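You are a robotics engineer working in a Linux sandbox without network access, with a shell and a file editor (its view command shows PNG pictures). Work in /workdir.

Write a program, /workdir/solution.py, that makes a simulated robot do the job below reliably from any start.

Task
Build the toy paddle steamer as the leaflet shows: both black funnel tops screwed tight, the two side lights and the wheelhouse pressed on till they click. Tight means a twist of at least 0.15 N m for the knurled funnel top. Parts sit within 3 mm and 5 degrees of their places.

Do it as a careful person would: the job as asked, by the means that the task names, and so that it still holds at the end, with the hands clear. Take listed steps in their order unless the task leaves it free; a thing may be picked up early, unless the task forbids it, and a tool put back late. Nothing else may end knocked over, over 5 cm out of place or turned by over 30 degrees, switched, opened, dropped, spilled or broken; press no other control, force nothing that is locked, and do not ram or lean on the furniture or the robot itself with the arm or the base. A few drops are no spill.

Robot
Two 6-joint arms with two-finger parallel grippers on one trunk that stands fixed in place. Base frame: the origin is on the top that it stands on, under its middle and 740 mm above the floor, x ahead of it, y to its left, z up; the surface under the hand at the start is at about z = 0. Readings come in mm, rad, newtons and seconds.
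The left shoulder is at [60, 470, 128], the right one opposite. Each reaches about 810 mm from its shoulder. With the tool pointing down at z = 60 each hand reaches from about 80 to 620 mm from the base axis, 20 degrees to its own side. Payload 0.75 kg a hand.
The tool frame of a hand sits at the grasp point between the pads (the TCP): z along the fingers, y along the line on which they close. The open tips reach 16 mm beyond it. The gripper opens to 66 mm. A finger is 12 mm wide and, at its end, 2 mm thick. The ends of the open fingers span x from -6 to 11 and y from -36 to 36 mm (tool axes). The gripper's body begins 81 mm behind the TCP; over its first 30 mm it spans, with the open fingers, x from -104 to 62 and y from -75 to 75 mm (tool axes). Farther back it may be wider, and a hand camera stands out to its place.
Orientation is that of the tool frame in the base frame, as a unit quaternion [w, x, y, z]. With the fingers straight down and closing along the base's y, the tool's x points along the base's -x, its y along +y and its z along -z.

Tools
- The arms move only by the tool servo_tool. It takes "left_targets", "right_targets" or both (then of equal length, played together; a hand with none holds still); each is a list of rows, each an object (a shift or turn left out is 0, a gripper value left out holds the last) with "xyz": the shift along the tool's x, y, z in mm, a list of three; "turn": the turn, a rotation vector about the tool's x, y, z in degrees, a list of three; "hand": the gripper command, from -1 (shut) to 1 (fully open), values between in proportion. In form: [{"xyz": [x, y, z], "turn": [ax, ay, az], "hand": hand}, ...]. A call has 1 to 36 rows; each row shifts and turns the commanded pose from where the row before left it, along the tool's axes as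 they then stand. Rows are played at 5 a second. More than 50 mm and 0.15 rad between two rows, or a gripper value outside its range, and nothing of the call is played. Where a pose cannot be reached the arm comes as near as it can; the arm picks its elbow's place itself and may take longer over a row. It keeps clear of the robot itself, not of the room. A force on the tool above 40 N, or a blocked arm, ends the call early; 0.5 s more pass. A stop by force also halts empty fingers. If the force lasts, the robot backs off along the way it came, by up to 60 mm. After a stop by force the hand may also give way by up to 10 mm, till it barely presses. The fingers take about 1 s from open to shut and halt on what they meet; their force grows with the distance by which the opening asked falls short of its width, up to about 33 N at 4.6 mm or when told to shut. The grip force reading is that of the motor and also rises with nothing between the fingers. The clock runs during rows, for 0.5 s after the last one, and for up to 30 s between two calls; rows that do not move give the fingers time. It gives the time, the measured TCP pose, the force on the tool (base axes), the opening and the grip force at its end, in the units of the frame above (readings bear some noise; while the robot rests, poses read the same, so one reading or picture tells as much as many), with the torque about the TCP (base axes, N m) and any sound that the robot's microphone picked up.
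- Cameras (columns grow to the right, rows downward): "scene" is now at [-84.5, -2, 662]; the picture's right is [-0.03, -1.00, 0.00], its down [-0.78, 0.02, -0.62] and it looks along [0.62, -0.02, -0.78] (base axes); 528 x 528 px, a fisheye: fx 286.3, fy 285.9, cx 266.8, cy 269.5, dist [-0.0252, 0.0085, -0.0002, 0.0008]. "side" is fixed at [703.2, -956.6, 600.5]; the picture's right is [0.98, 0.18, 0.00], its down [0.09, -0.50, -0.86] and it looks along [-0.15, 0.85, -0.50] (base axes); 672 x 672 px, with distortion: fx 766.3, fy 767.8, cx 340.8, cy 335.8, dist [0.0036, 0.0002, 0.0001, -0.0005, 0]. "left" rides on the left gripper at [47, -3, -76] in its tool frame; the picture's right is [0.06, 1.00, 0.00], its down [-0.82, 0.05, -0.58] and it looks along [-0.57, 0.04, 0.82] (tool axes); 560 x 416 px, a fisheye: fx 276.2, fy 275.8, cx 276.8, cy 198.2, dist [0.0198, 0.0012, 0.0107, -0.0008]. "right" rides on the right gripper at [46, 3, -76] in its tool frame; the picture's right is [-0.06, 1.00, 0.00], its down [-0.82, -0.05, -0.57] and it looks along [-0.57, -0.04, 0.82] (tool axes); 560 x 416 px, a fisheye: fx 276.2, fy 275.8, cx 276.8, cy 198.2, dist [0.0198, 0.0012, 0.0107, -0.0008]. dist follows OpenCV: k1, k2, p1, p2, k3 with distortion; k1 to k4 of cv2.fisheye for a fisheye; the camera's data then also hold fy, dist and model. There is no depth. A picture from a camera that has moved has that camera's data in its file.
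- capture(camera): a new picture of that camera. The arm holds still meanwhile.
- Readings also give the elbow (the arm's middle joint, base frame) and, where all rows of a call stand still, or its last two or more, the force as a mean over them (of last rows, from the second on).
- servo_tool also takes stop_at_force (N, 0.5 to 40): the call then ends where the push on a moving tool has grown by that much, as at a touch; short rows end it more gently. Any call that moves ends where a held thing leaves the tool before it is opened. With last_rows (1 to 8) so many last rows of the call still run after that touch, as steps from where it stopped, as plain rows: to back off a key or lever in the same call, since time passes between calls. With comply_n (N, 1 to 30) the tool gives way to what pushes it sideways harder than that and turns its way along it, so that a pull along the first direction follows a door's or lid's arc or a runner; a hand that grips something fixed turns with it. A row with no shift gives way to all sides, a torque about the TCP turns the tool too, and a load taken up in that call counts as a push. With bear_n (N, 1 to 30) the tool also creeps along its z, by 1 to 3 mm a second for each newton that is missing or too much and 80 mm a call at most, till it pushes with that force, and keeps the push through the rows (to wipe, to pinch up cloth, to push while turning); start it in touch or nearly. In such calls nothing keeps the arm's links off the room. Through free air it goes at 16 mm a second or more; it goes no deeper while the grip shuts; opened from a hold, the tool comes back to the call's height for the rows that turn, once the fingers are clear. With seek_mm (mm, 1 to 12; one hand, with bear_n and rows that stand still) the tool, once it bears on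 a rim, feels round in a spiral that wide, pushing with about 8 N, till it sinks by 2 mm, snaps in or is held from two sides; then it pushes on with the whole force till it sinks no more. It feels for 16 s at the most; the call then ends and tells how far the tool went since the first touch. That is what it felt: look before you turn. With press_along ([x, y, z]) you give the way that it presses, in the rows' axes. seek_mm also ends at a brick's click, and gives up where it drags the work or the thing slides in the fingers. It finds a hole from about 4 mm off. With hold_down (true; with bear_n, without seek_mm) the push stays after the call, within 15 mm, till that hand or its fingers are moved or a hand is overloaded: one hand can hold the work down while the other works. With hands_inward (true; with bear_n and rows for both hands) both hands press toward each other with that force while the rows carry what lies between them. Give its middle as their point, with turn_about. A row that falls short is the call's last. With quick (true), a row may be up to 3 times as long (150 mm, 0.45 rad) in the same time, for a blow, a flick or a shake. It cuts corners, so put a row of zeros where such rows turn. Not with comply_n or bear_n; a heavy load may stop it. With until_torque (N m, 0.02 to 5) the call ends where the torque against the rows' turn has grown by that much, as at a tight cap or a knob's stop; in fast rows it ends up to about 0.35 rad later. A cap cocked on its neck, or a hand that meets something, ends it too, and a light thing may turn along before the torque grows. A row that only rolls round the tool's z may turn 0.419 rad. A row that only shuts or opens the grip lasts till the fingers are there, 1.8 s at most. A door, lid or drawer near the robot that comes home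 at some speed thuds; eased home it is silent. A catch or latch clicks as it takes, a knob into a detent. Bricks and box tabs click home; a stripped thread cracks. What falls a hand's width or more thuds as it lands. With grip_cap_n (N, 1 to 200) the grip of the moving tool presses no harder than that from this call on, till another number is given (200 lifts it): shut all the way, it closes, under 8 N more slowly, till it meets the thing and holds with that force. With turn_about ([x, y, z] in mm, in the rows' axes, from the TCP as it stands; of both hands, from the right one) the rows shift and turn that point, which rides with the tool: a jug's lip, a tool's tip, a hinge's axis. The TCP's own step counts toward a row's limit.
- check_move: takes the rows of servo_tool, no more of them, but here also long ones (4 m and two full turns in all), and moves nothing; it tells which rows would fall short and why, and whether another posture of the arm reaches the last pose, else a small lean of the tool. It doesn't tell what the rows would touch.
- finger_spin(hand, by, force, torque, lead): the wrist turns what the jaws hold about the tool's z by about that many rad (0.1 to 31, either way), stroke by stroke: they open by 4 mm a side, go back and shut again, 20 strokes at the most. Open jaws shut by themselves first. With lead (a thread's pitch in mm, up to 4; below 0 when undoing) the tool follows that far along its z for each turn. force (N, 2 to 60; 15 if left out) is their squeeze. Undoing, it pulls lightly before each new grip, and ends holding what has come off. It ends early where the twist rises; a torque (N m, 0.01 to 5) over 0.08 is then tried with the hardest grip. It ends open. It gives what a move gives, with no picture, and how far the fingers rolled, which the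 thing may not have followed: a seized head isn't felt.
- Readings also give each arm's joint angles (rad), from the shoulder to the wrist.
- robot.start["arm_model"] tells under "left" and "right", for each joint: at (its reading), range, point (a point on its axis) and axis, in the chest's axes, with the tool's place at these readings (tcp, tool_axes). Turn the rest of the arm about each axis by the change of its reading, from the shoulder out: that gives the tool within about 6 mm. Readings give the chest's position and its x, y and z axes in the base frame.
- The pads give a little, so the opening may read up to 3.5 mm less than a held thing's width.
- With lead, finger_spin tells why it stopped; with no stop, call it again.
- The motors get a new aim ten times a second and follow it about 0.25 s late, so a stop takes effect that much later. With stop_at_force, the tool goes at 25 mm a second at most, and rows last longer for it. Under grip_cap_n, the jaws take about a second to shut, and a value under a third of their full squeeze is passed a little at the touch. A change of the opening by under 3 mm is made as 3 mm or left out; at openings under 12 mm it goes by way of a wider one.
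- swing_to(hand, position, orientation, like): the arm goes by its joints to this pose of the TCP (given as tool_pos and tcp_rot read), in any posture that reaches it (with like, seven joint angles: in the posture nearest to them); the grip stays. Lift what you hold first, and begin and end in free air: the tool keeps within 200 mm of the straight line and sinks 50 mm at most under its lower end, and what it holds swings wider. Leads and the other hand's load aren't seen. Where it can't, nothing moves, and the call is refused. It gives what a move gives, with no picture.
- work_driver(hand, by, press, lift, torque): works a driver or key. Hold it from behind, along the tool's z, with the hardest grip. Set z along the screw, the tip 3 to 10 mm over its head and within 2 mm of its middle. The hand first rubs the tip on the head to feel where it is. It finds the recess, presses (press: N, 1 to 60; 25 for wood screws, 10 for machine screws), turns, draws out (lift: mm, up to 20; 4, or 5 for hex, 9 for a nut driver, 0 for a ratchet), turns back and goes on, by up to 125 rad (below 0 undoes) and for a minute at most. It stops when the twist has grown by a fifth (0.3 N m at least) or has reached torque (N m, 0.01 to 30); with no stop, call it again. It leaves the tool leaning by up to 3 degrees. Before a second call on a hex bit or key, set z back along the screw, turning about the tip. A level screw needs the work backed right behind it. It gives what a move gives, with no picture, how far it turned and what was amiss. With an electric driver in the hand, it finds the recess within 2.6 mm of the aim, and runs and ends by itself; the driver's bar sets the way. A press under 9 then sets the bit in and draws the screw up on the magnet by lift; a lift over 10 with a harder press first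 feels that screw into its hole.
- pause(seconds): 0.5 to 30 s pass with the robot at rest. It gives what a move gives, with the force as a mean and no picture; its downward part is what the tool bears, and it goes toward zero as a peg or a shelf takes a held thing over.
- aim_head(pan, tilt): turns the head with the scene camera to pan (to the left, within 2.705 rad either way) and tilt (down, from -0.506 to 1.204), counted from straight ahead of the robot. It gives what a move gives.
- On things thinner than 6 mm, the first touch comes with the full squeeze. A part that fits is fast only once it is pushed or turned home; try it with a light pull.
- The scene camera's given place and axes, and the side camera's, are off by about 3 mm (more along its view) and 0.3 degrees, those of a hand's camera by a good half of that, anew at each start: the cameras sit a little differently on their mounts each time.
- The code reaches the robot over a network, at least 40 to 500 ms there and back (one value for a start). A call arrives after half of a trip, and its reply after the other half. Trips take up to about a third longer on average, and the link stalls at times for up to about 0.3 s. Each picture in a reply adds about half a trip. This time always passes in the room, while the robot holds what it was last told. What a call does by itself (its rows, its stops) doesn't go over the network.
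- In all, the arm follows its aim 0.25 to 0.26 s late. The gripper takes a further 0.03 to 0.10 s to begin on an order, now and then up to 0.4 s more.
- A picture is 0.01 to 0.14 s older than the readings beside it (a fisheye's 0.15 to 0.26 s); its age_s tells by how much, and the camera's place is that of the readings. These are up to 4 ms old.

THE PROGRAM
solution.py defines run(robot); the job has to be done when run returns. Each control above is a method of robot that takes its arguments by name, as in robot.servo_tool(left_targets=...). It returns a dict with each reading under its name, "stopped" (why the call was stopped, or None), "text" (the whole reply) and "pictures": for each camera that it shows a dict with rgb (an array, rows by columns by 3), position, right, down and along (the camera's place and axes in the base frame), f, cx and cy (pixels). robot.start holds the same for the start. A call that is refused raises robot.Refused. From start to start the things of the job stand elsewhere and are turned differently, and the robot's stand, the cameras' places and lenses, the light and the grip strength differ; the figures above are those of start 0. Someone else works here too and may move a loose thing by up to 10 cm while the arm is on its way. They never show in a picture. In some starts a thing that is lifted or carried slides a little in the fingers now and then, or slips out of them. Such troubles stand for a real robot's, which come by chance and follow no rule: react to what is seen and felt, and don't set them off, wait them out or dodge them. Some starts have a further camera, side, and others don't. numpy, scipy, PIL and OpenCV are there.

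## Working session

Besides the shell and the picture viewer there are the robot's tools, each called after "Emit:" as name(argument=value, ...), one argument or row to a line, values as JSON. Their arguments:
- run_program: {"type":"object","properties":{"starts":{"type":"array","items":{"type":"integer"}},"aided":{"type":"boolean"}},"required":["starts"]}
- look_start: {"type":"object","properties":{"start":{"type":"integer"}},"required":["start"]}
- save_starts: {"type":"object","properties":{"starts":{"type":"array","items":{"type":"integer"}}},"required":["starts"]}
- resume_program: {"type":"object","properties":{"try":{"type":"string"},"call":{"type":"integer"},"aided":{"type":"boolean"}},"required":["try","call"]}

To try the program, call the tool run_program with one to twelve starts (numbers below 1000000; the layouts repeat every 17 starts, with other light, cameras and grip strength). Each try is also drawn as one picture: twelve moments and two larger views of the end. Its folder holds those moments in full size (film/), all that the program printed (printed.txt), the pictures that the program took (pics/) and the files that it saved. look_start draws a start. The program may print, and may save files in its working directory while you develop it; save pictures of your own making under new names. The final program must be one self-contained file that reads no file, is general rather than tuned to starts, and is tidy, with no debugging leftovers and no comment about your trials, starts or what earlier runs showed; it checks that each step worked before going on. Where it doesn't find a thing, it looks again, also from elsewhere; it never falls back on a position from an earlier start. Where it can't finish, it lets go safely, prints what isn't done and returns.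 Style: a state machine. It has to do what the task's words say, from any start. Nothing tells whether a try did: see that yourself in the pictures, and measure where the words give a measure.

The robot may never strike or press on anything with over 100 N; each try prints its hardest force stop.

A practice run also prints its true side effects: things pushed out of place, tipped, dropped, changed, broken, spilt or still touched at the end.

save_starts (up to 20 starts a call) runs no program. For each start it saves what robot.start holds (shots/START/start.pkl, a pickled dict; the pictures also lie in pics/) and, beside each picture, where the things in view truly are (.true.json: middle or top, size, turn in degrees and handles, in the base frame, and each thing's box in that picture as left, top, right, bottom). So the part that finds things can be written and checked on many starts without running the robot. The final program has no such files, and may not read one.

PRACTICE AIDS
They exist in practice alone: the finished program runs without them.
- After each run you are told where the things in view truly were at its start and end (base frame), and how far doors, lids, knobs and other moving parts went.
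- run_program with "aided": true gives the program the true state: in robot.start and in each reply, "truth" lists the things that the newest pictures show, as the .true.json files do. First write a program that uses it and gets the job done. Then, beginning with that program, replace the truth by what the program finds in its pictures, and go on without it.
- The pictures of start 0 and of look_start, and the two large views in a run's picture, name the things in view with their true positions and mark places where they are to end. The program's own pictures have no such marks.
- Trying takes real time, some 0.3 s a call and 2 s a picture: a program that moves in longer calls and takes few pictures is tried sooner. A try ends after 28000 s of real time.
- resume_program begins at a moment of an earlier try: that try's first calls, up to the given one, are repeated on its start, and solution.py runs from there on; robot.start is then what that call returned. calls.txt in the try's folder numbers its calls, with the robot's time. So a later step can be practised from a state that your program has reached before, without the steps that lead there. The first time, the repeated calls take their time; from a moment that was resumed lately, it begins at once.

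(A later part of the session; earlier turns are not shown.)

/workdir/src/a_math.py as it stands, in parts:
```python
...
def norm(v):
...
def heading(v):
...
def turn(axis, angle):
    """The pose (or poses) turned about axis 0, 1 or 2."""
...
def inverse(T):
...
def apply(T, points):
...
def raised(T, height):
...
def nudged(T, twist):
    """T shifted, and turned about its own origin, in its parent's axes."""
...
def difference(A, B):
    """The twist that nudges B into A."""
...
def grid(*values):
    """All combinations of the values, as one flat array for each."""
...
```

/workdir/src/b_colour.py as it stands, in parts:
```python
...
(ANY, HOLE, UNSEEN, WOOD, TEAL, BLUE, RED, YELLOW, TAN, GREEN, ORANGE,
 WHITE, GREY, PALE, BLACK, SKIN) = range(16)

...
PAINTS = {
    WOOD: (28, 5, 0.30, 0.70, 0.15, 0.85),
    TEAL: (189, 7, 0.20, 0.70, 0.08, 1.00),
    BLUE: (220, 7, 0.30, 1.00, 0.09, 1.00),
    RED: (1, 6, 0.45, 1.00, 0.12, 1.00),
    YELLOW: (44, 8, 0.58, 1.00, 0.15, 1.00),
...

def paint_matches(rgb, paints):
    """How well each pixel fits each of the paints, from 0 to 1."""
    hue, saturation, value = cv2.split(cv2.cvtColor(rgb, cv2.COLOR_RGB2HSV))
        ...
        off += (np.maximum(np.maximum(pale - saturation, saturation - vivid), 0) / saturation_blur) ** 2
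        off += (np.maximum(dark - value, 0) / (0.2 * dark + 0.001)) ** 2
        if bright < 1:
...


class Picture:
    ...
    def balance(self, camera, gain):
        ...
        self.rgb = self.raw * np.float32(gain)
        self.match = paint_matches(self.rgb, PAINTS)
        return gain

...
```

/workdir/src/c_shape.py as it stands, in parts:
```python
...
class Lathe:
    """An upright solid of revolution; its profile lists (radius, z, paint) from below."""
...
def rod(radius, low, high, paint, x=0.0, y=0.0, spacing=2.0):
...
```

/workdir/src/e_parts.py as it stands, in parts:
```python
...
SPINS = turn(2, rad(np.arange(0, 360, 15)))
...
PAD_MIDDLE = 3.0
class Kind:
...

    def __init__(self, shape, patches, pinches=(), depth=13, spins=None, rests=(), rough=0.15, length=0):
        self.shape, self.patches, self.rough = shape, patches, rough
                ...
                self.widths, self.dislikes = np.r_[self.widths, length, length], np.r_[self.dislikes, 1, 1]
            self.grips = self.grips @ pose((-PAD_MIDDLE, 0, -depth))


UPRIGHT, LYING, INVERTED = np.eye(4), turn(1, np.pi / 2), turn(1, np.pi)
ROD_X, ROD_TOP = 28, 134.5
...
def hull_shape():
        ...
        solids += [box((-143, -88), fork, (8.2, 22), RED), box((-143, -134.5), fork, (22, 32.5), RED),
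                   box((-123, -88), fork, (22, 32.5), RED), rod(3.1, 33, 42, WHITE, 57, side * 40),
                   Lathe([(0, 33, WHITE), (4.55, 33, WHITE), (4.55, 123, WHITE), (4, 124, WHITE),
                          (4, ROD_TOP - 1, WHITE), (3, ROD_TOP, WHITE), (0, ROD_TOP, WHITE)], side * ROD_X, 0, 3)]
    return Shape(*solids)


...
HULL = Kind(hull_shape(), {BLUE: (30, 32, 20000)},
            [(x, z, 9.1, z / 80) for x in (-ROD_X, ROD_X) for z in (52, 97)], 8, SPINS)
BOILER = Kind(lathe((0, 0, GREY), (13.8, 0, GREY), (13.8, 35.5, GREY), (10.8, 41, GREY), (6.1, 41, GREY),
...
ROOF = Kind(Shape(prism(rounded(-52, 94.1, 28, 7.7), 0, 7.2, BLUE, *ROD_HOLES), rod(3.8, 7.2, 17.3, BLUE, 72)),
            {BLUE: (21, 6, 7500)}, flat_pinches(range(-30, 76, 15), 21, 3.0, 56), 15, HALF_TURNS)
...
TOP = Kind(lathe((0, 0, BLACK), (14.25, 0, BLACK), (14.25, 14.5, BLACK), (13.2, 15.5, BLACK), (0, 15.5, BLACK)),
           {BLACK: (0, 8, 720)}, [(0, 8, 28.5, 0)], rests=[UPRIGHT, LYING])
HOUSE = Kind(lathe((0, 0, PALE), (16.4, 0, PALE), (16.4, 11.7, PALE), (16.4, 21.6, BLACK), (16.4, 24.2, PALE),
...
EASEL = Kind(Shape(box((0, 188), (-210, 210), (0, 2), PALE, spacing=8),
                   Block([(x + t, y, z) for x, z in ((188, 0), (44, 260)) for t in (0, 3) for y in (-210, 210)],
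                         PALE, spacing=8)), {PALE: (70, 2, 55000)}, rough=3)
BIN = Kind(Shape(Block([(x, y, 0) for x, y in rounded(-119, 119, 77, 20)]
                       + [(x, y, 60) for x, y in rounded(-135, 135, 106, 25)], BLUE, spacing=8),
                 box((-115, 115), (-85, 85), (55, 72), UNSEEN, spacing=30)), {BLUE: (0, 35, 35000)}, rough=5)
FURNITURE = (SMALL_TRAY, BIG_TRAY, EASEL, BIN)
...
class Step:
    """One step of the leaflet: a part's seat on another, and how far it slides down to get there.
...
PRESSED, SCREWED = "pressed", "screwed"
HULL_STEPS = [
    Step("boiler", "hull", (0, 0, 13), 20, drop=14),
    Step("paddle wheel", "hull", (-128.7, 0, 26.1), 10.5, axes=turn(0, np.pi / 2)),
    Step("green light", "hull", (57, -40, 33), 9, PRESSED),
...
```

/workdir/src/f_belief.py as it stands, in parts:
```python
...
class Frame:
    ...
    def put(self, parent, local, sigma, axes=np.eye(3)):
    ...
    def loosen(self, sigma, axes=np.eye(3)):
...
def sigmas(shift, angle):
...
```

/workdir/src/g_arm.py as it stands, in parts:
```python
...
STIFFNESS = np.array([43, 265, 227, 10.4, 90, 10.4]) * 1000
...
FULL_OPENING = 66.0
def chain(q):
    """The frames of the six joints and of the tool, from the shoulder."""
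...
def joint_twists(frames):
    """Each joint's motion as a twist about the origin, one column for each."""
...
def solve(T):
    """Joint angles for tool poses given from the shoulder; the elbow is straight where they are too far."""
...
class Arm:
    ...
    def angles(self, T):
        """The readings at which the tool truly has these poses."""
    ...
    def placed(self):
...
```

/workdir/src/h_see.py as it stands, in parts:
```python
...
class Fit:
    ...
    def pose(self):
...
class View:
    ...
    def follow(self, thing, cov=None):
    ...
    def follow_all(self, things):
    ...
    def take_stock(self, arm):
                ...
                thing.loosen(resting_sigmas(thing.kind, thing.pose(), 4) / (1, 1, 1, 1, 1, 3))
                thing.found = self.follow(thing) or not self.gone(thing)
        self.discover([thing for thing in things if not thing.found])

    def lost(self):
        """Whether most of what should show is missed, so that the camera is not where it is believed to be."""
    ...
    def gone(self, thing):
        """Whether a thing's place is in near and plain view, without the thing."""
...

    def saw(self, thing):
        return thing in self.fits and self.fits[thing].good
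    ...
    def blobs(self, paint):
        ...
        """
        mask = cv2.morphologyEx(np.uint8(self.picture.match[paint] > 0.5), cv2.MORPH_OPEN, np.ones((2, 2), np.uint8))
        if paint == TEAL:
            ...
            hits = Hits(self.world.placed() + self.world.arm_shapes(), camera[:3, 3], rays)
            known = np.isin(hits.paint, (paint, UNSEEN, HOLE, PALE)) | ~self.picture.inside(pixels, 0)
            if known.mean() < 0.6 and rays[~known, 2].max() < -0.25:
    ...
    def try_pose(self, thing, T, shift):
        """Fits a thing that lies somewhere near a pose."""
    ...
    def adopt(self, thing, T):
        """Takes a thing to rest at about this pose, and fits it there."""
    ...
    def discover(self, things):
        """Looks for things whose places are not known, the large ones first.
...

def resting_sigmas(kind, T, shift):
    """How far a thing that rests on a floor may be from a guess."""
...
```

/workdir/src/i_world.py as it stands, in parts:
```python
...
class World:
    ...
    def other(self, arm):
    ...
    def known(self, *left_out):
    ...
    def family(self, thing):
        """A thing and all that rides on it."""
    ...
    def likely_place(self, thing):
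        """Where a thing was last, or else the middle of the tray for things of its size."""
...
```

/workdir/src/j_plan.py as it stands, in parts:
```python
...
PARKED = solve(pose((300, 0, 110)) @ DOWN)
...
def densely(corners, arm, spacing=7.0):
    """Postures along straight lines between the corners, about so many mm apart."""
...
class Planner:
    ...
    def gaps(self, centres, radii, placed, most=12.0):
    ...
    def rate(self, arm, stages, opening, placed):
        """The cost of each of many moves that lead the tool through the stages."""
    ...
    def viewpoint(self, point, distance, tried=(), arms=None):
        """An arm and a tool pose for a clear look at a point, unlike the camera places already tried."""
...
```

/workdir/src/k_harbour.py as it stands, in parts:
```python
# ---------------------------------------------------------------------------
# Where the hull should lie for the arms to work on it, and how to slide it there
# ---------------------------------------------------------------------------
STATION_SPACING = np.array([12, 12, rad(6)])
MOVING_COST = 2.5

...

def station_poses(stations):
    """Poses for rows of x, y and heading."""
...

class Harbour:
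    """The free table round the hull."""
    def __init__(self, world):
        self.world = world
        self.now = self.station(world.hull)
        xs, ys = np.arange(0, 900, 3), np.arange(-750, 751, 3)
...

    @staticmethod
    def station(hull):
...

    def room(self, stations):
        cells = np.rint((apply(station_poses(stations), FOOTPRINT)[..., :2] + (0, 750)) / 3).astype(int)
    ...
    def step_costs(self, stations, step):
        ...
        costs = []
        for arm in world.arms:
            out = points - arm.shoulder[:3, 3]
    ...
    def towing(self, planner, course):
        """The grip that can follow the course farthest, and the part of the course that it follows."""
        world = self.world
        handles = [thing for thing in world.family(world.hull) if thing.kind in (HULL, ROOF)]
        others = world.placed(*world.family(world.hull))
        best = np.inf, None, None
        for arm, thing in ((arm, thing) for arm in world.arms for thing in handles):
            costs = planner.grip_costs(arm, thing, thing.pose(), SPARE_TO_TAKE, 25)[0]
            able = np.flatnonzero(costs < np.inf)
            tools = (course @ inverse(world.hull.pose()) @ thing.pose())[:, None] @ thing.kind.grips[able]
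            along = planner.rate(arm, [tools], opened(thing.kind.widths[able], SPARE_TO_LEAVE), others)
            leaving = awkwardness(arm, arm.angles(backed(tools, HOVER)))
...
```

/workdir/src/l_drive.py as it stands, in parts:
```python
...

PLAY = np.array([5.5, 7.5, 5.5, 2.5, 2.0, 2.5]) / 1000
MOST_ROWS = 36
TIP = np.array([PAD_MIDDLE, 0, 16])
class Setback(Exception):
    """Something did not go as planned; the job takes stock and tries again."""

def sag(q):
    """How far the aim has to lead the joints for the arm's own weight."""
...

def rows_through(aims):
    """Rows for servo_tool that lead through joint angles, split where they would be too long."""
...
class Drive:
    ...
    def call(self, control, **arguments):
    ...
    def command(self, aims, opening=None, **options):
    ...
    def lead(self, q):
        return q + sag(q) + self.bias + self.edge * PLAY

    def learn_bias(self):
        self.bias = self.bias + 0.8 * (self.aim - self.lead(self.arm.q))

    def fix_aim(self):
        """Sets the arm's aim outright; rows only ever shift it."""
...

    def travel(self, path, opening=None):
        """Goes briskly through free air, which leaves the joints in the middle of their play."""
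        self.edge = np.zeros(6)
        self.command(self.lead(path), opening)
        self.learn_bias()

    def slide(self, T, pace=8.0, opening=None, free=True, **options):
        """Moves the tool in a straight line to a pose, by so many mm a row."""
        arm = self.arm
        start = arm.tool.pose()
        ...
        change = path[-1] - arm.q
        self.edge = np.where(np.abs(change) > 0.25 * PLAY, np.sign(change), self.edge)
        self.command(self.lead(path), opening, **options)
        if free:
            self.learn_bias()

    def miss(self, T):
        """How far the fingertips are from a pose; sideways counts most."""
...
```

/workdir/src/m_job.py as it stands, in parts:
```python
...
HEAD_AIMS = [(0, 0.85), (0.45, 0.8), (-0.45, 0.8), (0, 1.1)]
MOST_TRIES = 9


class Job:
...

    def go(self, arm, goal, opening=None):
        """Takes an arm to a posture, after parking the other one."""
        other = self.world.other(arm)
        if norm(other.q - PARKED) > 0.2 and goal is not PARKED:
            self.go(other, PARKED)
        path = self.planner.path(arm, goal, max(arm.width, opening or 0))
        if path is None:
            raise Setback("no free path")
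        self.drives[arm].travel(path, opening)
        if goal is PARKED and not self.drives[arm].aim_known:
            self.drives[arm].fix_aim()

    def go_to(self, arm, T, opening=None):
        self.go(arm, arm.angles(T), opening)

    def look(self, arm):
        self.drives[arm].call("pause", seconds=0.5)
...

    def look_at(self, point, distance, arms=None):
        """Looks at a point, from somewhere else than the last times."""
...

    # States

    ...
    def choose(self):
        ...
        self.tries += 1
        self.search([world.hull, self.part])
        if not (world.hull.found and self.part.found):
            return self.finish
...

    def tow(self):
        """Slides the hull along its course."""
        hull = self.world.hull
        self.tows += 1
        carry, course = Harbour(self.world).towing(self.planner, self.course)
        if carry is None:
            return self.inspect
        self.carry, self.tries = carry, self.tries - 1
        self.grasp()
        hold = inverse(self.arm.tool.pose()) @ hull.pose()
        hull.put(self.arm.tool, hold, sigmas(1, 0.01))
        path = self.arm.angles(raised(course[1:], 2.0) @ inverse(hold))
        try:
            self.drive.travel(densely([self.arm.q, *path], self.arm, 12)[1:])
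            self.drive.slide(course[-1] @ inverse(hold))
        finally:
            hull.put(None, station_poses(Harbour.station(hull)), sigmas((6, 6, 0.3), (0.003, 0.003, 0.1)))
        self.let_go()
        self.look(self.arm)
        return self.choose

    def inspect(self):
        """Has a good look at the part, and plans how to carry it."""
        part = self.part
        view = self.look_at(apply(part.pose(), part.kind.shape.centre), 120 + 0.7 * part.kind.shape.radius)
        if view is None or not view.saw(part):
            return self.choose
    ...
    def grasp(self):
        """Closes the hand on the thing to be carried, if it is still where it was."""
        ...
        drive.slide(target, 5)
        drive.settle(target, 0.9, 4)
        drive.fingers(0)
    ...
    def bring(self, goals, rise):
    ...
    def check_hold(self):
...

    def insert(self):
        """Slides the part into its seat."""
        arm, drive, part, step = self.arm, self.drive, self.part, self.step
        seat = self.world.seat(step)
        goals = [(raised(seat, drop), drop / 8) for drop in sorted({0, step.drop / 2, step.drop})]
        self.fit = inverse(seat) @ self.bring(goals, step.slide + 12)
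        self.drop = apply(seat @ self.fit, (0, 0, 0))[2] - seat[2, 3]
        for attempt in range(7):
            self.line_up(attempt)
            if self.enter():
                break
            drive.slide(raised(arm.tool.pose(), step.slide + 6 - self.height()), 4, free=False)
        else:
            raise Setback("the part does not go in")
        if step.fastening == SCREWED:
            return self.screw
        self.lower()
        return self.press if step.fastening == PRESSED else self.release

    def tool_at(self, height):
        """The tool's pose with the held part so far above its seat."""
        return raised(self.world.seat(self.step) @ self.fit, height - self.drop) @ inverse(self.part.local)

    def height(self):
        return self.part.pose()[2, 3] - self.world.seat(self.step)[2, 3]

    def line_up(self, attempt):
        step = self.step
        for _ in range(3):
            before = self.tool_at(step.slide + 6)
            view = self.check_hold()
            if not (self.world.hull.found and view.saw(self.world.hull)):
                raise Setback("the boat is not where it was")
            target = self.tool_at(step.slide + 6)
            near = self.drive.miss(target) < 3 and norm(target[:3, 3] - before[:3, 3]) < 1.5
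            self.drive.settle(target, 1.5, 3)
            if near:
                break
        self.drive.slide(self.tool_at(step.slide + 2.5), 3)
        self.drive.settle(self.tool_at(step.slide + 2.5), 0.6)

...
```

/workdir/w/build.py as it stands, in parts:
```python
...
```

```bash
cd /workdir/w; cat > t.py <<'E'
from core import *
f=lambda v:' '.join('%4.0f'%x for x in v*1000)
for s in (0,6):
    D=pickle.load(open(f'../runs/009_start{s}/x1.pkl','rb'))
    print('q-r',f(np.mean([d['q']-np.delete(d['r'],2) for d in D[:36]],0)),'sd',np.std([d['q']-np.delete(d['r'],2) for d in D[:36]],0)*1000, f(np.mean([d['q']-np.delete(d['r'],2) for d in D[36:]],0)))
    for part in (D[:36],D[36:]):
        off=np.mean([d['q']-np.delete(d['r'],2) for d in part],0)
        print('q',part[0]['q'])
        for n in (1,3,6):
            P=[d for d in part[1:] if d['n']==n]
            txt=''
            for j in range(6):
                for sg in (1,-1):
                    e=[1000*(d['aim'][j]-np.delete(d['r'],2)[j]-off[j]) for d in P if sg*(d['q'][j]-d['q0'][j])>.0012]
                    txt+=' %5.1f±%3.1f'%(np.mean(e),np.std(e)) if e else '     -    '
                txt+=' |'
            tip=lambda q:apply(chain(q)[6],TIP)
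            print(n,txt,'late %.2f'%np.mean([norm(tip(d['q'])-tip(d['q1'])) for d in P]),'miss',np.sqrt(np.mean([(tip(d['q'])-tip(d['want']))**2 for d in P],0)))
E
python t.py
```

```text
q-r   -0   -1    0   -0   -1    1 sd [0.71 1.01 1.78 1.01 1.73 1.08]    0   -0   -0   -0   -0    1
q [ 0.64  0.55  0.99 -0.01  1.4   0.03]
1    5.5±1.1  -3.7±0.0 |  -7.2±1.1 -33.8±2.9 |  -5.2±6.8 -18.3±5.2 |  -1.5±0.9  -0.9±1.5 |  -1.1±4.1  -2.8±5.8 |   3.5±2.7  -1.0±0.8 | late 0.56 miss [0.64 0.49 3.62]
3    6.0±1.7  -6.8±0.9 | -18.9±9.9 -30.4±4.1 |  -5.1±4.8 -16.5±4.6 |   0.5±1.3  -0.5±1.2 |  -1.7±4.4  -4.7±5.3 |   3.6±2.6  -2.7±1.4 | late 0.45 miss [0.55 0.76 2.34]
6    5.5±2.0  -6.2±2.1 |  -8.6±0.8 -29.2±3.1 |  -7.9±4.6 -17.8±1.9 |   2.1±1.7   0.3±0.0 |  -0.7±1.9  -0.9±4.2 |   2.8±1.2   0.0±1.9 | late 0.39 miss [0.86 0.89 2.94]
q [ 0.17  0.15  1.75 -0.    1.24  0.18]
1    5.5±1.7  -5.5±0.5 |  -6.6±0.7 -23.9±1.3 |  -5.1±1.7 -15.6±1.3 |   0.7±0.6   0.8±0.5 |   1.1±0.3   1.7±1.7 |   3.6±3.7  -0.4±1.7 | late 0.44 miss [0.49 0.79 0.57]
3    5.4±1.0  -5.4±1.7 |  -6.2±1.2 -22.4±2.6 |  -4.2±2.3 -16.0±3.3 |   4.2±2.2  -3.1±2.7 |   1.4±3.5  -1.7±1.7 |   5.0±2.8  -0.7±2.2 | late 0.30 miss [0.51 0.66 0.86]
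6    5.6±2.0  -6.1±1.5 |  -6.6±6.6 -11.4±10.9 |  -3.5±4.2 -17.9±3.8 |   2.0±2.2  -1.2±0.8 |   2.4±4.5   1.2±0.5 |   3.8±2.2   0.8±1.4 | late 0.27 miss [0.89 0.64 0.78]
q-r   -0   -0    0   -0   -0    1 sd [0.82 0.94 1.71 0.73 1.71 1.2 ]    0   -0   -0   -0   -0    1
q [ 0.64  0.55  0.99 -0.01  1.41  0.04]
1    5.7±1.2  -5.0±0.2 |  -5.9±3.5 -35.3±1.2 |  -4.0±2.3 -22.6±5.9 |  -0.8±0.4  -1.2±3.1 |   3.8±3.1  -2.0±1.7 |   1.6±1.1  -2.5±0.0 | late 0.53 miss [1.12 0.67 3.06]
3    6.1±0.8  -6.1±2.5 | -10.1±1.7 -30.1±3.4 |  -1.4±4.8 -14.2±3.6 |   1.9±1.6  -0.6±1.6 |  -2.5±3.8  -5.3±1.9 |   2.4±0.9  -2.5±1.7 | late 0.56 miss [0.82 0.93 2.4 ]
6    7.0±0.2  -5.8±1.3 | -13.2±7.2 -27.0±10.9 |  -8.5±7.5 -15.5±3.9 |   0.9±1.1   0.5±1.2 |  -1.2±2.4   1.6±5.1 |   1.9±3.7  -4.3±1.9 | late 0.35 miss [0.72 1.01 3.1 ]
q [0.17 0.15 1.75 0.01 1.24 0.18]
1    8.2±1.3  -3.6±1.9 |  -9.0±1.8 -25.5±2.5 |  -4.3±1.3 -13.7±0.1 |  -0.4±2.3  -1.9±1.5 |  -0.7±3.1  -0.2±2.6 |   7.4±2.1   0.8±2.9 | late 0.52 miss [0.68 0.4  0.66]
3    9.4±2.5  -3.5±0.9 |  -7.2±2.1 -26.8±2.0 |  -2.1±3.4 -18.4±1.1 |   0.5±1.5  -2.2±1.1 |   3.1±3.2  -1.5±4.6 |   6.0±2.1  -0.7±1.0 | late 0.28 miss [0.81 0.91 0.89]
6    8.5±3.8  -2.5±1.8 |  -8.0±1.8 -24.2±0.8 |  -4.0±0.9 -16.4±2.6 |  -3.7±0.0  -1.5±0.9 |   1.5±4.1   1.8±1.9 |   6.0±5.7   1.0±2.8 | late 0.47 miss [0.86 0.8  0.7 ]
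```

```bash
cd /workdir/w; cat > t.py <<'E'
from core import *
f=lambda v:' '.join('%3.0f'%x for x in v*1000)
D=pickle.load(open(f'../runs/009_start0/x1.pkl','rb'))
for a,d in zip(D[36:62],D[37:63]):
    r=np.delete(d['r'],2);r0=np.delete(a['r'],2);r1=np.delete(d['r1'],2)
    print(d['n'],'daim',f(d['aim']-d['a0']),'| dq',f(r-r0),'| late',f(r-r1),'| e',f(d['aim']-r))
E
python t.py
```

```text
3 daim  14 -18  15   0   9   7 | dq   1 -21  14   2   2   4 | late   0  -2   0   0   0   0 | e   6 -22  -4   4   6   4
6 daim  -3  30 -23  -5  -2 -10 | dq   0  14 -13   0   9  -9 | late   0   2  -2  -1   4   0 | e   3  -6 -14  -2  -5   4
1 daim   9  -2  14  -1  -6  15 | dq   4   0   7   0 -13   7 | late   2   0   1   0   0   0 | e   7  -8  -7  -2   3  11
3 daim   4   3 -21  -0  12   3 | dq   5   0 -12   0  16   5 | late   0   0  -2   0   0   0 | e   6  -5 -15  -3  -1  10
6 daim -15  -2  23  -1 -14 -10 | dq  -3   2  12  -2 -16  -3 | late   0   0   0   0   0   0 | e  -6 -10  -5  -2   1   3
1 daim  -3 -20   8  -0  -3  -3 | dq   0  -5   6  -3   2   0 | late   0   0   0   0   0   0 | e  -9 -25  -3   1  -4   0
3 daim   0   2 -20   6  10  -0 | dq  -4  -4  -4   8   5   0 | late  -2   0   0   2   0   0 | e  -5 -19 -18  -0   2  -0
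6 daim  17  28 -22  -7   9  10 | dq   5  14 -23  -5   7   3 | late   0   0   0   0   0   0 | e   7  -5 -17  -2   3   7
1 daim  -2 -19  15   0   1  -8 | dq   0   0   0  -2   4   0 | late   0   0   1   0   0   0 | e   6 -24  -2  -0   0  -1
3 daim -13   3  14   6 -21  -2 | dq  -1   0  13   2 -16  -3 | late   0   0   2   0   0   0 | e  -6 -21  -2   3  -5  -1
6 daim  -4  -4   6  -6  -1  -3 | dq  -6   0   3   0   0  -7 | late  -2   0   0   0   0   0 | e  -3 -25   2  -2  -6   3
1 daim  20   0  -3  -0   7  14 | dq  11  -2   2  -3   0  13 | late   0   0   0  -1   0   0 | e   5 -23  -4   1   1   4
3 daim -16  19 -15   6  -6 -11 | dq  -4   2  -2   1  -2  -6 | late  -2   2   0   0   0  -1 | e  -7  -6 -16   6  -3  -1
6 daim  -3   3  -8   0   9  -3 | dq  -5   2  -5   4   2   0 | late  -2   0   0   0   0   0 | e  -5  -4 -19   2   5  -4
1 daim  -4 -20  -2  -6   8  -5 | dq  -3   0  -7  -4  12  -7 | late  -3   0   0   1   1  -3 | e  -5 -24 -14   1   1  -1
3 daim  17  -9  33   6 -19  11 | dq   8 -11  24   0 -17   8 | late   0  -2   1   0   0   0 | e   4 -22  -5   7  -1   2
6 daim -13  22 -37   0  24  -8 | dq  -3   0 -19   4  14  -7 | late   0   0  -2   0   0   0 | e  -7  -1 -23   3   9   1
1 daim  16   2   7  -5 -11  11 | dq   3   9   0  -2  -2   9 | late   0   0   0   0   0   3 | e   7  -7 -16  -0  -0   3
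3 daim -15 -25  15  -0   9  -9 | dq  -1  -5   2   0   7  -9 | late   0   0   0   0   0   0 | e  -7 -27  -3  -0   2   3
6 daim  20  -0   3   5  -8  15 | dq   8  -5   9   0  -7  16 | late   0   0   2   0   0   0 | e   5 -22  -8   5   1   2
1 daim -17  19   2  -0  -6 -11 | dq  -7   3   0   5  -7 -10 | late  -2   0   0   0   0   0 | e  -5  -6  -7  -0   2   0
3 daim  -2   3   4  -7  -6   4 | dq  -1   2   0   0   0  -2 | late   0   0   0   0   0   0 | e  -5  -5  -2  -7  -4   6
6 daim  18   2 -18  -1   4   7 | dq  10   2  -4  -8   0  10 | late   0   0  -2   0   0   0 | e   3  -5 -16  -0   0   3
1 daim -21   4  -3   6   4 -15 | dq -12   1  -2   5   4 -14 | late   0   0   0   2   2   0 | e  -6  -3 -18   1   0   3
3 daim  -7   2  -4  -6   2  -6 | dq -11   7 -10  -2   5  -7 | late  -2   1  -3  -2   2   0 | e  -2  -8 -12  -2  -2   4
6 daim  16 -17  -8  -0   9  10 | dq   6   0  -5  -2   9   6 | late   0   0   0   1   0   0 | e   8 -25 -15  -1  -2   7
```

```bash
cd /workdir/w; cat > t.py <<'E'
from core import *
for s in (0,6):
  D=pickle.load(open(f'../runs/009_start{s}/x1.pkl','rb'))
  R=np.array([np.delete(d[k],2) for d in D for k in ('r','r1')])
  for j in range(6):
    v=np.unique(R[:,j]);ps=np.linspace(.0011,.006,20000)
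    c=np.abs(np.exp(2j*np.pi*v[None]/ps[:,None]).mean(1))
    print(s,j,len(v),'%.5f %.2f'%(ps[c.argmax()],c.max()),(np.unique(R[72:,j])*1000).round().astype(int).tolist()[:22])
E
python t.py
```

```text
0 0 22 0.00233 0.57 [169, 171, 175, 176, 178, 180, 182, 183, 185, 187, 188, 190, 192]
0 1 25 0.00233 0.58 [129, 131, 136, 140, 141, 143, 145, 147, 148, 150, 152, 154, 155]
0 2 43 0.00233 0.55 [1737, 1738, 1742, 1745, 1747, 1749, 1751, 1752, 1754, 1756, 1758, 1759, 1761, 1763, 1765, 1766]
0 3 10 0.00244 0.52 [-3, -2, 0, 2, 3, 5]
0 4 31 0.00234 0.56 [1234, 1237, 1239, 1241, 1243, 1244, 1246, 1248, 1250, 1251, 1253, 1255, 1257]
0 5 22 0.00175 0.53 [169, 173, 175, 176, 178, 180, 182, 183, 185, 188, 190, 192]
6 0 20 0.00238 0.54 [168, 175, 176, 178, 180, 182, 183, 185, 187, 188]
6 1 24 0.00236 0.56 [133, 136, 138, 140, 141, 143, 145, 147, 148, 150, 154]
6 2 41 0.00233 0.58 [1737, 1742, 1744, 1745, 1749, 1751, 1752, 1754, 1756, 1758, 1759, 1761, 1763, 1765]
6 3 12 0.00240 0.58 [-5, -3, -2, 0, 2, 3, 5, 7]
6 4 35 0.00234 0.55 [1232, 1236, 1237, 1239, 1241, 1243, 1244, 1246, 1248, 1250, 1251, 1253, 1255, 1257, 1258]
6 5 19 0.00238 0.53 [173, 176, 178, 180, 182, 183, 185, 187, 188]
```

```bash
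cd /workdir/w; cat > e.py <<'E'
from ed import *
# ---- drive
cut('l_drive.py','PLAY = np.array','MOST_ROWS','')
cut('l_drive.py','def sag(q):','def rows_through','''def play(q):
    """How far each joint may stay behind its aim before it moves; more where it bears more."""
    reach = np.linalg.norm(chain(q)[6][..., :2, 3], axis=-1)
    return (np.multiply.outer(np.maximum(reach - 300, 0), [0, 0.0275, 0.013, 0, 0, 0]) + [5.7, 6, 4.5, 1.5, 1.5, 2.5]) / 1000


def sag(q):
    """How far the aim has to lead the joints for the arm's own weight."""
    return play(q) * [0, -1, -1, 0, 0, 0] + [0, -0.007, -0.0045, 0, 0.001, 0]


''')
sub('l_drive.py','self.edge * PLAY','self.edge * play(q)')
sub('l_drive.py','''        self.bias = self.bias + 0.8 * (self.aim - self.lead(self.arm.q))''','''        self.bias = self.bias + gain * (self.aim - self.lead(self.arm.q))''')
sub('l_drive.py','def learn_bias(self):','def learn_bias(self, gain):')
cut('l_drive.py','    def travel(','    def slide(','''    def travel(self, path, opening=None):
        """Goes through free air along postures, one for each row."""
        moves = np.diff(np.vstack([self.arm.q, path]), axis=0)
        edges = np.clip(moves / 0.02, -0.7, 0.7)
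        self.edge = edges[-1]
        self.command(path + sag(path) + self.bias + edges * play(path), opening)
        self.learn_bias(0.3)

''')
sub('l_drive.py','0.25 * PLAY','0.2 * play(arm.q)')
sub('l_drive.py','''        if free:
            self.learn_bias()''','''        if free:
            self.learn_bias(0.5)''')
cut('l_drive.py','    def miss(',None,'''    def miss(self, T, point):
        """How far a point that rides with the tool is from its place at a pose; sideways counts most."""
        now = self.arm.tool.pose()
        off = apply(T, point) - apply(now, point)
        return max(norm(off[:2]), abs(off[2]) / 3, 35 * norm(difference(T, now)[3:]))

    def settle(self, T, tolerance, point=TIP, tries=6):
        """Corrects the tool's pose till it is within a tolerance; the wrist alone makes the finest moves."""
        arm = self.arm
        for attempt in range(tries):
            if self.miss(T, point) < tolerance * (1 + 0.12 * attempt):
                break
            now = arm.tool.pose()
            off = apply(T, point) - apply(now, point)
            wrist = self.jacobian(apply(now, point))[:, 3:5]
            turns = np.linalg.solve(wrist[:2].T @ wrist[:2] + 400 * np.eye(2), wrist[:2].T @ off[:2])
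            twist = wrist @ turns
            rest = max(norm(off[:2] - twist[:2]), abs(off[2] - twist[2]) / 3,
                       35 * norm(difference(T, now)[3:] - twist[3:]))
            if rest < 0.85 * tolerance:
                self.command((self.aim + np.r_[0, 0, 0, turns, 0])[None])
            else:
                self.slide(T)

    def jacobian(self, point):
        """How each joint moves a point that rides with the tool."""
        arm = self.arm
        frames = [pose(-point) @ arm.base.local @ T for T in chain(arm.q + arm.joints.offset)]
        return joint_twists(frames)

    def give(self):
        """By how many mm the tool yields to one newton from below."""
        return (self.jacobian(self.arm.tool.pose()[:3, 3])[2] ** 2 / STIFFNESS).sum()

    def push(self, point, force, rows=2):
        """Leans straight down on a point of whatever the hand touches, by aiming each joint past its place."""
        q = self.arm.q
        strain = -force * self.jacobian(point)[2] / STIFFNESS
        self.edge = np.where(np.abs(strain) > 0.2 * play(q), np.sign(strain), 0)
        self.command(np.linspace(self.aim, self.lead(q) + strain, rows + 1)[1:])
''')
# ---- parts
sub('e_parts.py','Step("boiler", "hull", (0, 0, 13), 20, drop=14)','Step("boiler", "hull", (0, 0, 20.4), 12.6, drop=8)')
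sub('e_parts.py','(-128.7, 0, 26.1), 10.5','(-128.7, 0, 26.1), 29.6')
sub('e_parts.py','''rod(3.1, 33, 42, WHITE, 57, side * 40),
                   Lathe([(0, 33, WHITE), (4.55, 33, WHITE), (4.55, 123, WHITE), (4, 124, WHITE),
                          (4, ROD_TOP - 1, WHITE), (3, ROD_TOP, WHITE), (0, ROD_TOP, WHITE)], side * ROD_X, 0, 3)]''',
'''rod(3.1, 33, 42, STEEL, 57, side * 40),
                   Lathe([(0, 33, STEEL), (4.55, 33, STEEL), (4.55, 123, STEEL), (4, 124, STEEL),
                          (4, ROD_TOP - 1, STEEL), (3, ROD_TOP, STEEL), (0, ROD_TOP, STEEL)], side * ROD_X, 0, 3)]''')
sub('e_parts.py','[(x, z, 9.1, z / 80) for x in (-ROD_X, ROD_X) for z in (52, 97)]','[(x, z, 9.1, z / 80 + 3 * (x < 0)) for x in (-ROD_X, ROD_X) for z in (52, 97)]')
sub('e_parts.py','''    def __init__(self, shape, patches, pinches=(), depth=13, spins=None, rests=(), rough=0.15, length=0):''','''    def __init__(self, shape, patches, pinches=(), depth=13, spins=None, rests=(), rough=0.15, length=0,
                 across=PAD_MIDDLE):''')
sub('e_parts.py','pose((-PAD_MIDDLE, 0, -depth))','pose((-across, 0, -depth))')
sub('e_parts.py','''[(0, 8, 28.5, 0)], rests=[UPRIGHT, LYING])''','''[(0, 8, 28.5, 0)], depth=11, rests=[UPRIGHT, LYING], across=0)''')
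# ---- colours
sub('b_colour.py',' WHITE, GREY, PALE, BLACK, SKIN) = range(16)',' WHITE, GREY, PALE, STEEL, BLACK, SKIN) = range(17)')
sub('b_colour.py','''    BLACK: (0,''','''    STEEL: (0, 180, 0.00, 0.35, 0.08, 1.00),
    BLACK: (0,''')
sub('b_colour.py','''def paint_matches(rgb, paints):
    """How well each pixel fits each of the paints, from 0 to 1."""''','''def paint_matches(rgb, paints, shade=1.0):
    """How well each pixel fits each of the paints, from 0 to 1; shade lets them be darker."""''')
sub('b_colour.py','''        off += (np.maximum(dark - value, 0) / (0.2 * dark + 0.001)) ** 2''','''        off += (np.maximum(shade * dark - value, 0) / (0.2 * shade * dark + 0.001)) ** 2''')
sub('b_colour.py','self.match = paint_matches(self.rgb, PAINTS)','self.match = paint_matches(self.rgb, PAINTS, 0.55)')
sub('h_see.py','''        mask = cv2.morphologyEx(np.uint8(self.picture.match[paint] > 0.5), cv2.MORPH_OPEN, np.ones((2, 2), np.uint8))''','''        mask = np.uint8(paint_matches(self.picture.rgb, [paint])[paint] > 0.5)
        mask = cv2.morphologyEx(mask, cv2.MORPH_OPEN, np.ones((2, 2), np.uint8))''')
sub('h_see.py','(paint, UNSEEN, HOLE, PALE)','(paint, UNSEEN, HOLE, PALE, STEEL)')
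sub('h_see.py','''    def saw(self, thing):''','''    def hunt(self, thing):
        """Looks all round its last place for a large thing that may have been pushed or turned."""
        T = thing.pose()
        for reach, turns in ((0, (0, -0.25, 0.25, -0.5, 0.5)), (45, (0, -0.4, 0.4)), (90, (0, -0.4, 0.4))):
            places = np.unique((reach * turn(2, np.arange(8) * np.pi / 4)[:, :3, 0]).round(), axis=0)
            fits = [self.try_pose(thing, nudged(T, np.r_[place, 0, 0, yaw]), 20) for place in places for yaw in turns]
            best = max(fits, key=lambda fit: fit.score * (fit.count > 80))
            if best.count > 80 and best.score > 0.5:
                self.adopt(thing, station_poses(station(best.pose())))
                return

    def saw(self, thing):''')
sub('h_see.py','''                thing.found = self.follow(thing) or not self.gone(thing)
''','''                thing.found = self.follow(thing) or not self.gone(thing)
                if thing is self.world.hull and not self.saw(thing):
                    self.hunt(thing)
''')
sub('h_see.py','''def resting_sigmas(''','''def station(T):
    """The x, y and heading of a pose."""
    return np.r_[T[:2, 3], heading(T[:3, 0])]


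def station_poses(stations):
    return pose(stations * (1, 1, 0)) @ turn(2, stations[..., 2])


def resting_sigmas(''')
cut('k_harbour.py','def station_poses(','class Harbour','')
cut('k_harbour.py','    @staticmethod','    def room','')
sub('k_harbour.py','self.station(world.hull)','station(world.hull.pose())')
sub('k_harbour.py','and how to slide it there','and how to move it there')
sub('k_harbour.py','''        handles = [thing for thing in world.family(world.hull) if thing.kind in (HULL, ROOF)]
        others = world.placed(*world.family(world.hull))''','''        thing, others = world.hull, world.placed(*world.family(world.hull))''')
sub('k_harbour.py','for arm, thing in ((arm, thing) for arm in world.arms for thing in handles):','for arm in world.arms:')
sub('k_harbour.py','(course @ inverse(world.hull.pose()) @ thing.pose())[:, None] @','course[:, None] @')
sub('k_harbour.py','''planner.rate(arm, [tools], opened''','''planner.rate(arm, [tools, raised(tools, TOWING_HEIGHT)], opened''')
sub('k_harbour.py','MOVING_COST = 2.5','MOVING_COST, TOWING_HEIGHT = 2.5, 16.0')
# ---- job
sub('m_job.py','MOST_TRIES = 9','''MOST_TRIES = 9
PECKS = np.vstack([np.zeros((2, 3)), 0.8 * SPINS[::4, :3, 0][[0, 3, 1, 4, 2, 5]],
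                   1.7 * SPINS[2::4, :3, 0][[0, 3, 1, 4, 2, 5]]])''')
cut('m_job.py','    def look_at(','    # States','''    def look_at(self, point, distance):
        """Looks at a point with an empty hand, from somewhere else than the last times."""
        arm, T = self.planner.viewpoint(point, distance, self.eyes)
        if arm is None:
            return None
        self.eyes.append((T @ arm.camera.local)[:3, 3])
        try:
            self.go_to(arm, T, FULL_OPENING)
        except NoPath:
            return None
        return self.look(arm)

    def look_around(self):
        """Parks the arms, and looks from the head for the hull and the furniture."""
        world = self.world
        wanted = [thing for thing in world.things.values() if thing.kind in FURNITURE + (HULL,)]
        for arm in world.arms:
            self.park(arm)
        drive = self.drives[world.arms[0]]
        for pan, tilt in HEAD_AIMS:
            drive.call("aim_head", pan=pan, tilt=tilt)
            drive.call("pause", seconds=0.5)
            view = world.view("scene", self.robot.capture(camera="scene")["pictures"]["scene"])
            view.follow_all(wanted)
            world.hull.found = view.saw(world.hull)
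            view.discover(wanted)
            if not world.hull.found and world.hull.pose()[:3, 3].any():
                view.hunt(world.hull)
            if all(thing.found for thing in wanted):
                break

    def search(self, wanted):
        """Looks over the table, nearest first to where the things should be, till they are all found."""
        world = self.world
        x, y = grid(np.arange(230, 680, 110), np.arange(-680, 681, 170))
        spots = np.c_[x, y, np.full(len(x), 10.0)]
        spots = spots[gaps([thing.placed() for thing in world.known() if thing.kind in (EASEL, BIN)], spots, 0) > 15]
        visited = np.zeros((0, 3))
        for _ in range(40):
            missing = [thing for thing in wanted if not thing.found]
            if not missing:
                break
            likely = world.likely_place(missing[0])
            choices = np.vstack([likely, spots])
            visits = (np.linalg.norm(choices[:, None] - visited, axis=2) < 50).sum(1)
            visited = np.vstack([visited, choices[(np.linalg.norm(choices - likely, axis=1) + 90 * visits ** 2).argmin()]])
            self.look_at(visited[-1], 170 + 0.8 * missing[0].kind.shape.radius)

''')
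cut('m_job.py','    def go(self','    def go_to','''    def go(self, arm, goal, opening=None):
        """Takes an arm to a posture, after parking the other one."""
        if goal is not PARKED:
            self.park(self.world.other(arm))
        path = self.planner.path(arm, goal, max(arm.width, opening or 0))
        if path is None:
            raise NoPath("no free path")
        self.drives[arm].travel(path, opening)

    def park(self, arm):
        if norm(arm.q - PARKED) > 0.2:
            self.go(arm, PARKED)
        if not self.drives[arm].aim_known:
            self.drives[arm].fix_aim()

''')
sub('l_drive.py','def play(q):','''class NoPath(Setback):
    pass


def play(q):''')
sub('m_job.py','''        self.search([world.hull, self.part])
''','''        if not world.hull.found:
            self.look_around()
        self.search([world.hull, self.part])
''')
cut('m_job.py','    def tow(self):','    def inspect','''    def tow(self):
        """Carries the hull along its course, just off the table."""
        hull = self.world.hull
        self.tows += 1
        carry, course = Harbour(self.world).towing(self.planner, self.course)
        if carry is None:
            return self.inspect
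        self.carry, self.tries = carry, self.tries - 1
        arm, drive = self.arm, self.drive
        self.grasp()
        hold = inverse(arm.tool.pose()) @ hull.pose()
        hull.put(arm.tool, hold, sigmas(1, 0.01))
        tools = course @ inverse(hold)
        try:
            drive.slide(raised(arm.tool.pose(), TOWING_HEIGHT), 4)
            drive.settle(raised(tools[0], TOWING_HEIGHT), 2, tries=2)
            drive.travel(densely([arm.q, *arm.angles(raised(tools[1:], TOWING_HEIGHT))], arm, 14)[1:])
            drive.settle(raised(tools[-1], 6), 2, tries=2)
            drive.slide(raised(tools[-1], -2), 3, free=False)
        finally:
            hull.put(None, station_poses(station(hull.pose())), sigmas((6, 6, 0.3), (0.003, 0.003, 0.1)))
        self.let_go()
        self.look(arm)
        return self.choose

''')
sub('m_job.py','drive.settle(target, 0.9, 4)','drive.settle(target, 0.9, tries=4)')
sub('m_job.py','1.5, 2)','1.5, tries=2)')
cut('m_job.py','    def insert(self):',None,'''    def insert(self):
        """Lowers the part to its seat; where it lands on a rim, it is lifted and tried a little to one side."""
        drive, step = self.drive, self.step
        seat = self.world.seat(step)
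        goals = [(raised(seat, drop), drop / 8) for drop in sorted({0, step.drop / 2, step.drop})]
        goal = self.bring(goals, step.slide + 14)
        self.drop = goal[2, 3] - seat[2, 3]
        self.fit = inverse(seat) @ raised(goal, -self.drop)
        end = self.drop + {PRESSED: 0.4, SCREWED: 0.6}.get(step.fastening, 0) * step.slide
        rim = step.slide
        for peck in PECKS:
            self.line_up(rim, peck)
            if self.lower(rim, end):
                return {PRESSED: self.press, SCREWED: self.screw}.get(step.fastening, self.release)
            rim = min(self.height(), step.slide)
            drive.slide(raised(self.arm.tool.pose(), rim + 6 - self.height()), free=False)
        raise Setback("the part does not go in")

    def tool_at(self, height):
        """The tool's pose with the held part so far above its seat."""
        return raised(self.world.seat(self.step) @ self.fit, height) @ inverse(self.part.local)

    def height(self):
        return self.part.pose()[2, 3] - self.world.seat(self.step)[2, 3]

    def line_up(self, rim, peck):
        """Looks and corrects, till the part hangs just over the rim that it has to pass."""
        drive, hull = self.drive, self.world.hull
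        for _ in range(4):
            view = self.check_hold()
            if not view.saw(hull):
                raise Setback("the boat is not where it was")
            foot = self.part.local[:3, 3]
            if drive.miss(self.tool_at(rim + 6), foot) < 2.5:
                break
            drive.settle(self.tool_at(max(rim + 6, self.height() - 15)), 1.5, foot, 2)
            drive.settle(self.tool_at(rim + 6), 1.5, foot, 3)
        drive.slide(pose(peck) @ self.tool_at(rim + 2.5))
        drive.settle(pose(peck) @ self.tool_at(rim + 2.5), 0.5, foot)

    def lower(self, rim, end):
        """Follows the part down to a height; False if it sticks on the way."""
        drive = self.drive
        wanted = max(rim - 5, end - 1.5)
        drive.slide(raised(self.arm.tool.pose(), wanted - self.height()), 3, free=False)
        while True:
            if self.height() > max(wanted + 3, end + 1.5):
                drive.push(self.part.pose()[:3, 3], 5)
            if self.height() > max(wanted + 3, end + 1.5):
                return False
            if self.height() < end + 1.5:
                return True
            wanted = max(end - 1.5, self.height() - np.clip(10 * drive.give(), 6, 20))
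            drive.slide(self.tool_at(wanted), 5, free=False)

    def press(self):
        """Presses the part on, harder and harder, till it clicks."""
        drive = self.drive
        drive.heard = ""
        for force in (4, 8, 12, 16, 20, 25, 30):
            drive.push(self.part.pose()[:3, 3], force)
            if "click" in drive.heard:
                break
        drive.push(self.part.pose()[:3, 3], 1)
        return self.release

    def screw(self):
        return self.release

    def release(self):
        """Lets go of the part, and looks whether it sits right."""
        part, step = self.part, self.step
        base = self.world.things[step.base]
        part.put(base, step.seat @ self.fit, sigmas((0.7, 0.7, 3), (0.015, 0.015, 0.015)))
        self.world.hull.loosen(sigmas((2, 2, 0), (0, 0, 0.02)))
        self.let_go()
        self.look(self.arm)
        self.todo.pop(0)
        self.tries = self.tows = 0
        self.eyes = []
        return self.choose

    def recover(self):
        return self.finish

    def finish(self):
        for arm in self.world.arms:
            self.park(arm)
        if self.todo:
            print("Not done:", ", ".join(step.part for step in self.todo))


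def run(robot):
    job = Job(robot)
    job.run(job.survey)
''')
E
python e.py
cat >> dev.py <<'E'
wrap_method(Drive, "settle", lambda d, o, p, T, tol, point=TIP, **k: dlog("    settled", tol, "in", DEV["calls"] - p, "off", apply(d.arm.tool.pose(), point) - apply(T, point), "ang %.0f" % (1000 * norm(difference(T, d.arm.tool.pose())[3:]))), lambda *a, **k: DEV["calls"])
wrap_method(Job, "lower", lambda j, o, p, rim, end: dlog("  lower from %.1f to %.1f" % (rim, end), o, "h %.1f" % j.height(), "xy", (j.part.pose() - j.world.seat(j.step))[:2, 3]))
wrap_method(View, "hunt", lambda v, o, p, th: dlog("  hunt", th.name, v.saw(th), station(th.pose())))
E
sed -i 's/lambda d, o, p, T, tol, point=TIP, \*\*k:/lambda d, o, p, T, tol, point=TIP, *a, **k:/' dev.py
cat > t.py <<'E'
from core import *
import core;core.VERBOSE[0]=True
for r,n in (('008_start0',10),('008_start3',9),('008_start0',43),('008_start0',45),('008_start0',48)):
    t=time.time();job,v=replay(r,n);print(brief(v),station(job.world.hull.pose()),time.time()-t)
E
python t.py
```

```text
hull:0.62 aftfunn:0.84 forefun:0.62 deck:0.61 bigtray:0.67 smalltr:0.15! [376.82 -45.55   1.92] 0.2855105400085449
  hunt hull True [367.95 -31.29   2.11]
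hull:0.60 paddlew:0.58 smalltr:0.32! [368.56 -31.63   2.11] 0.693321943283081
hull:0.72 boiler:0.61 [378.31 -44.85   1.92] 0.1322481632232666
hull:0.69 boiler:0.82 forefun:0.48 [378.65 -44.5    1.92] 0.13108062744140625
hull:0.63 paddlew:0.65 boiler:0.76 bigtray:0.52 [378.85 -44.64   1.92] 0.16573691368103027
```

```bash
cd /workdir; python w/build.py 'name=="screw"'
```

```text
2287 lines
```

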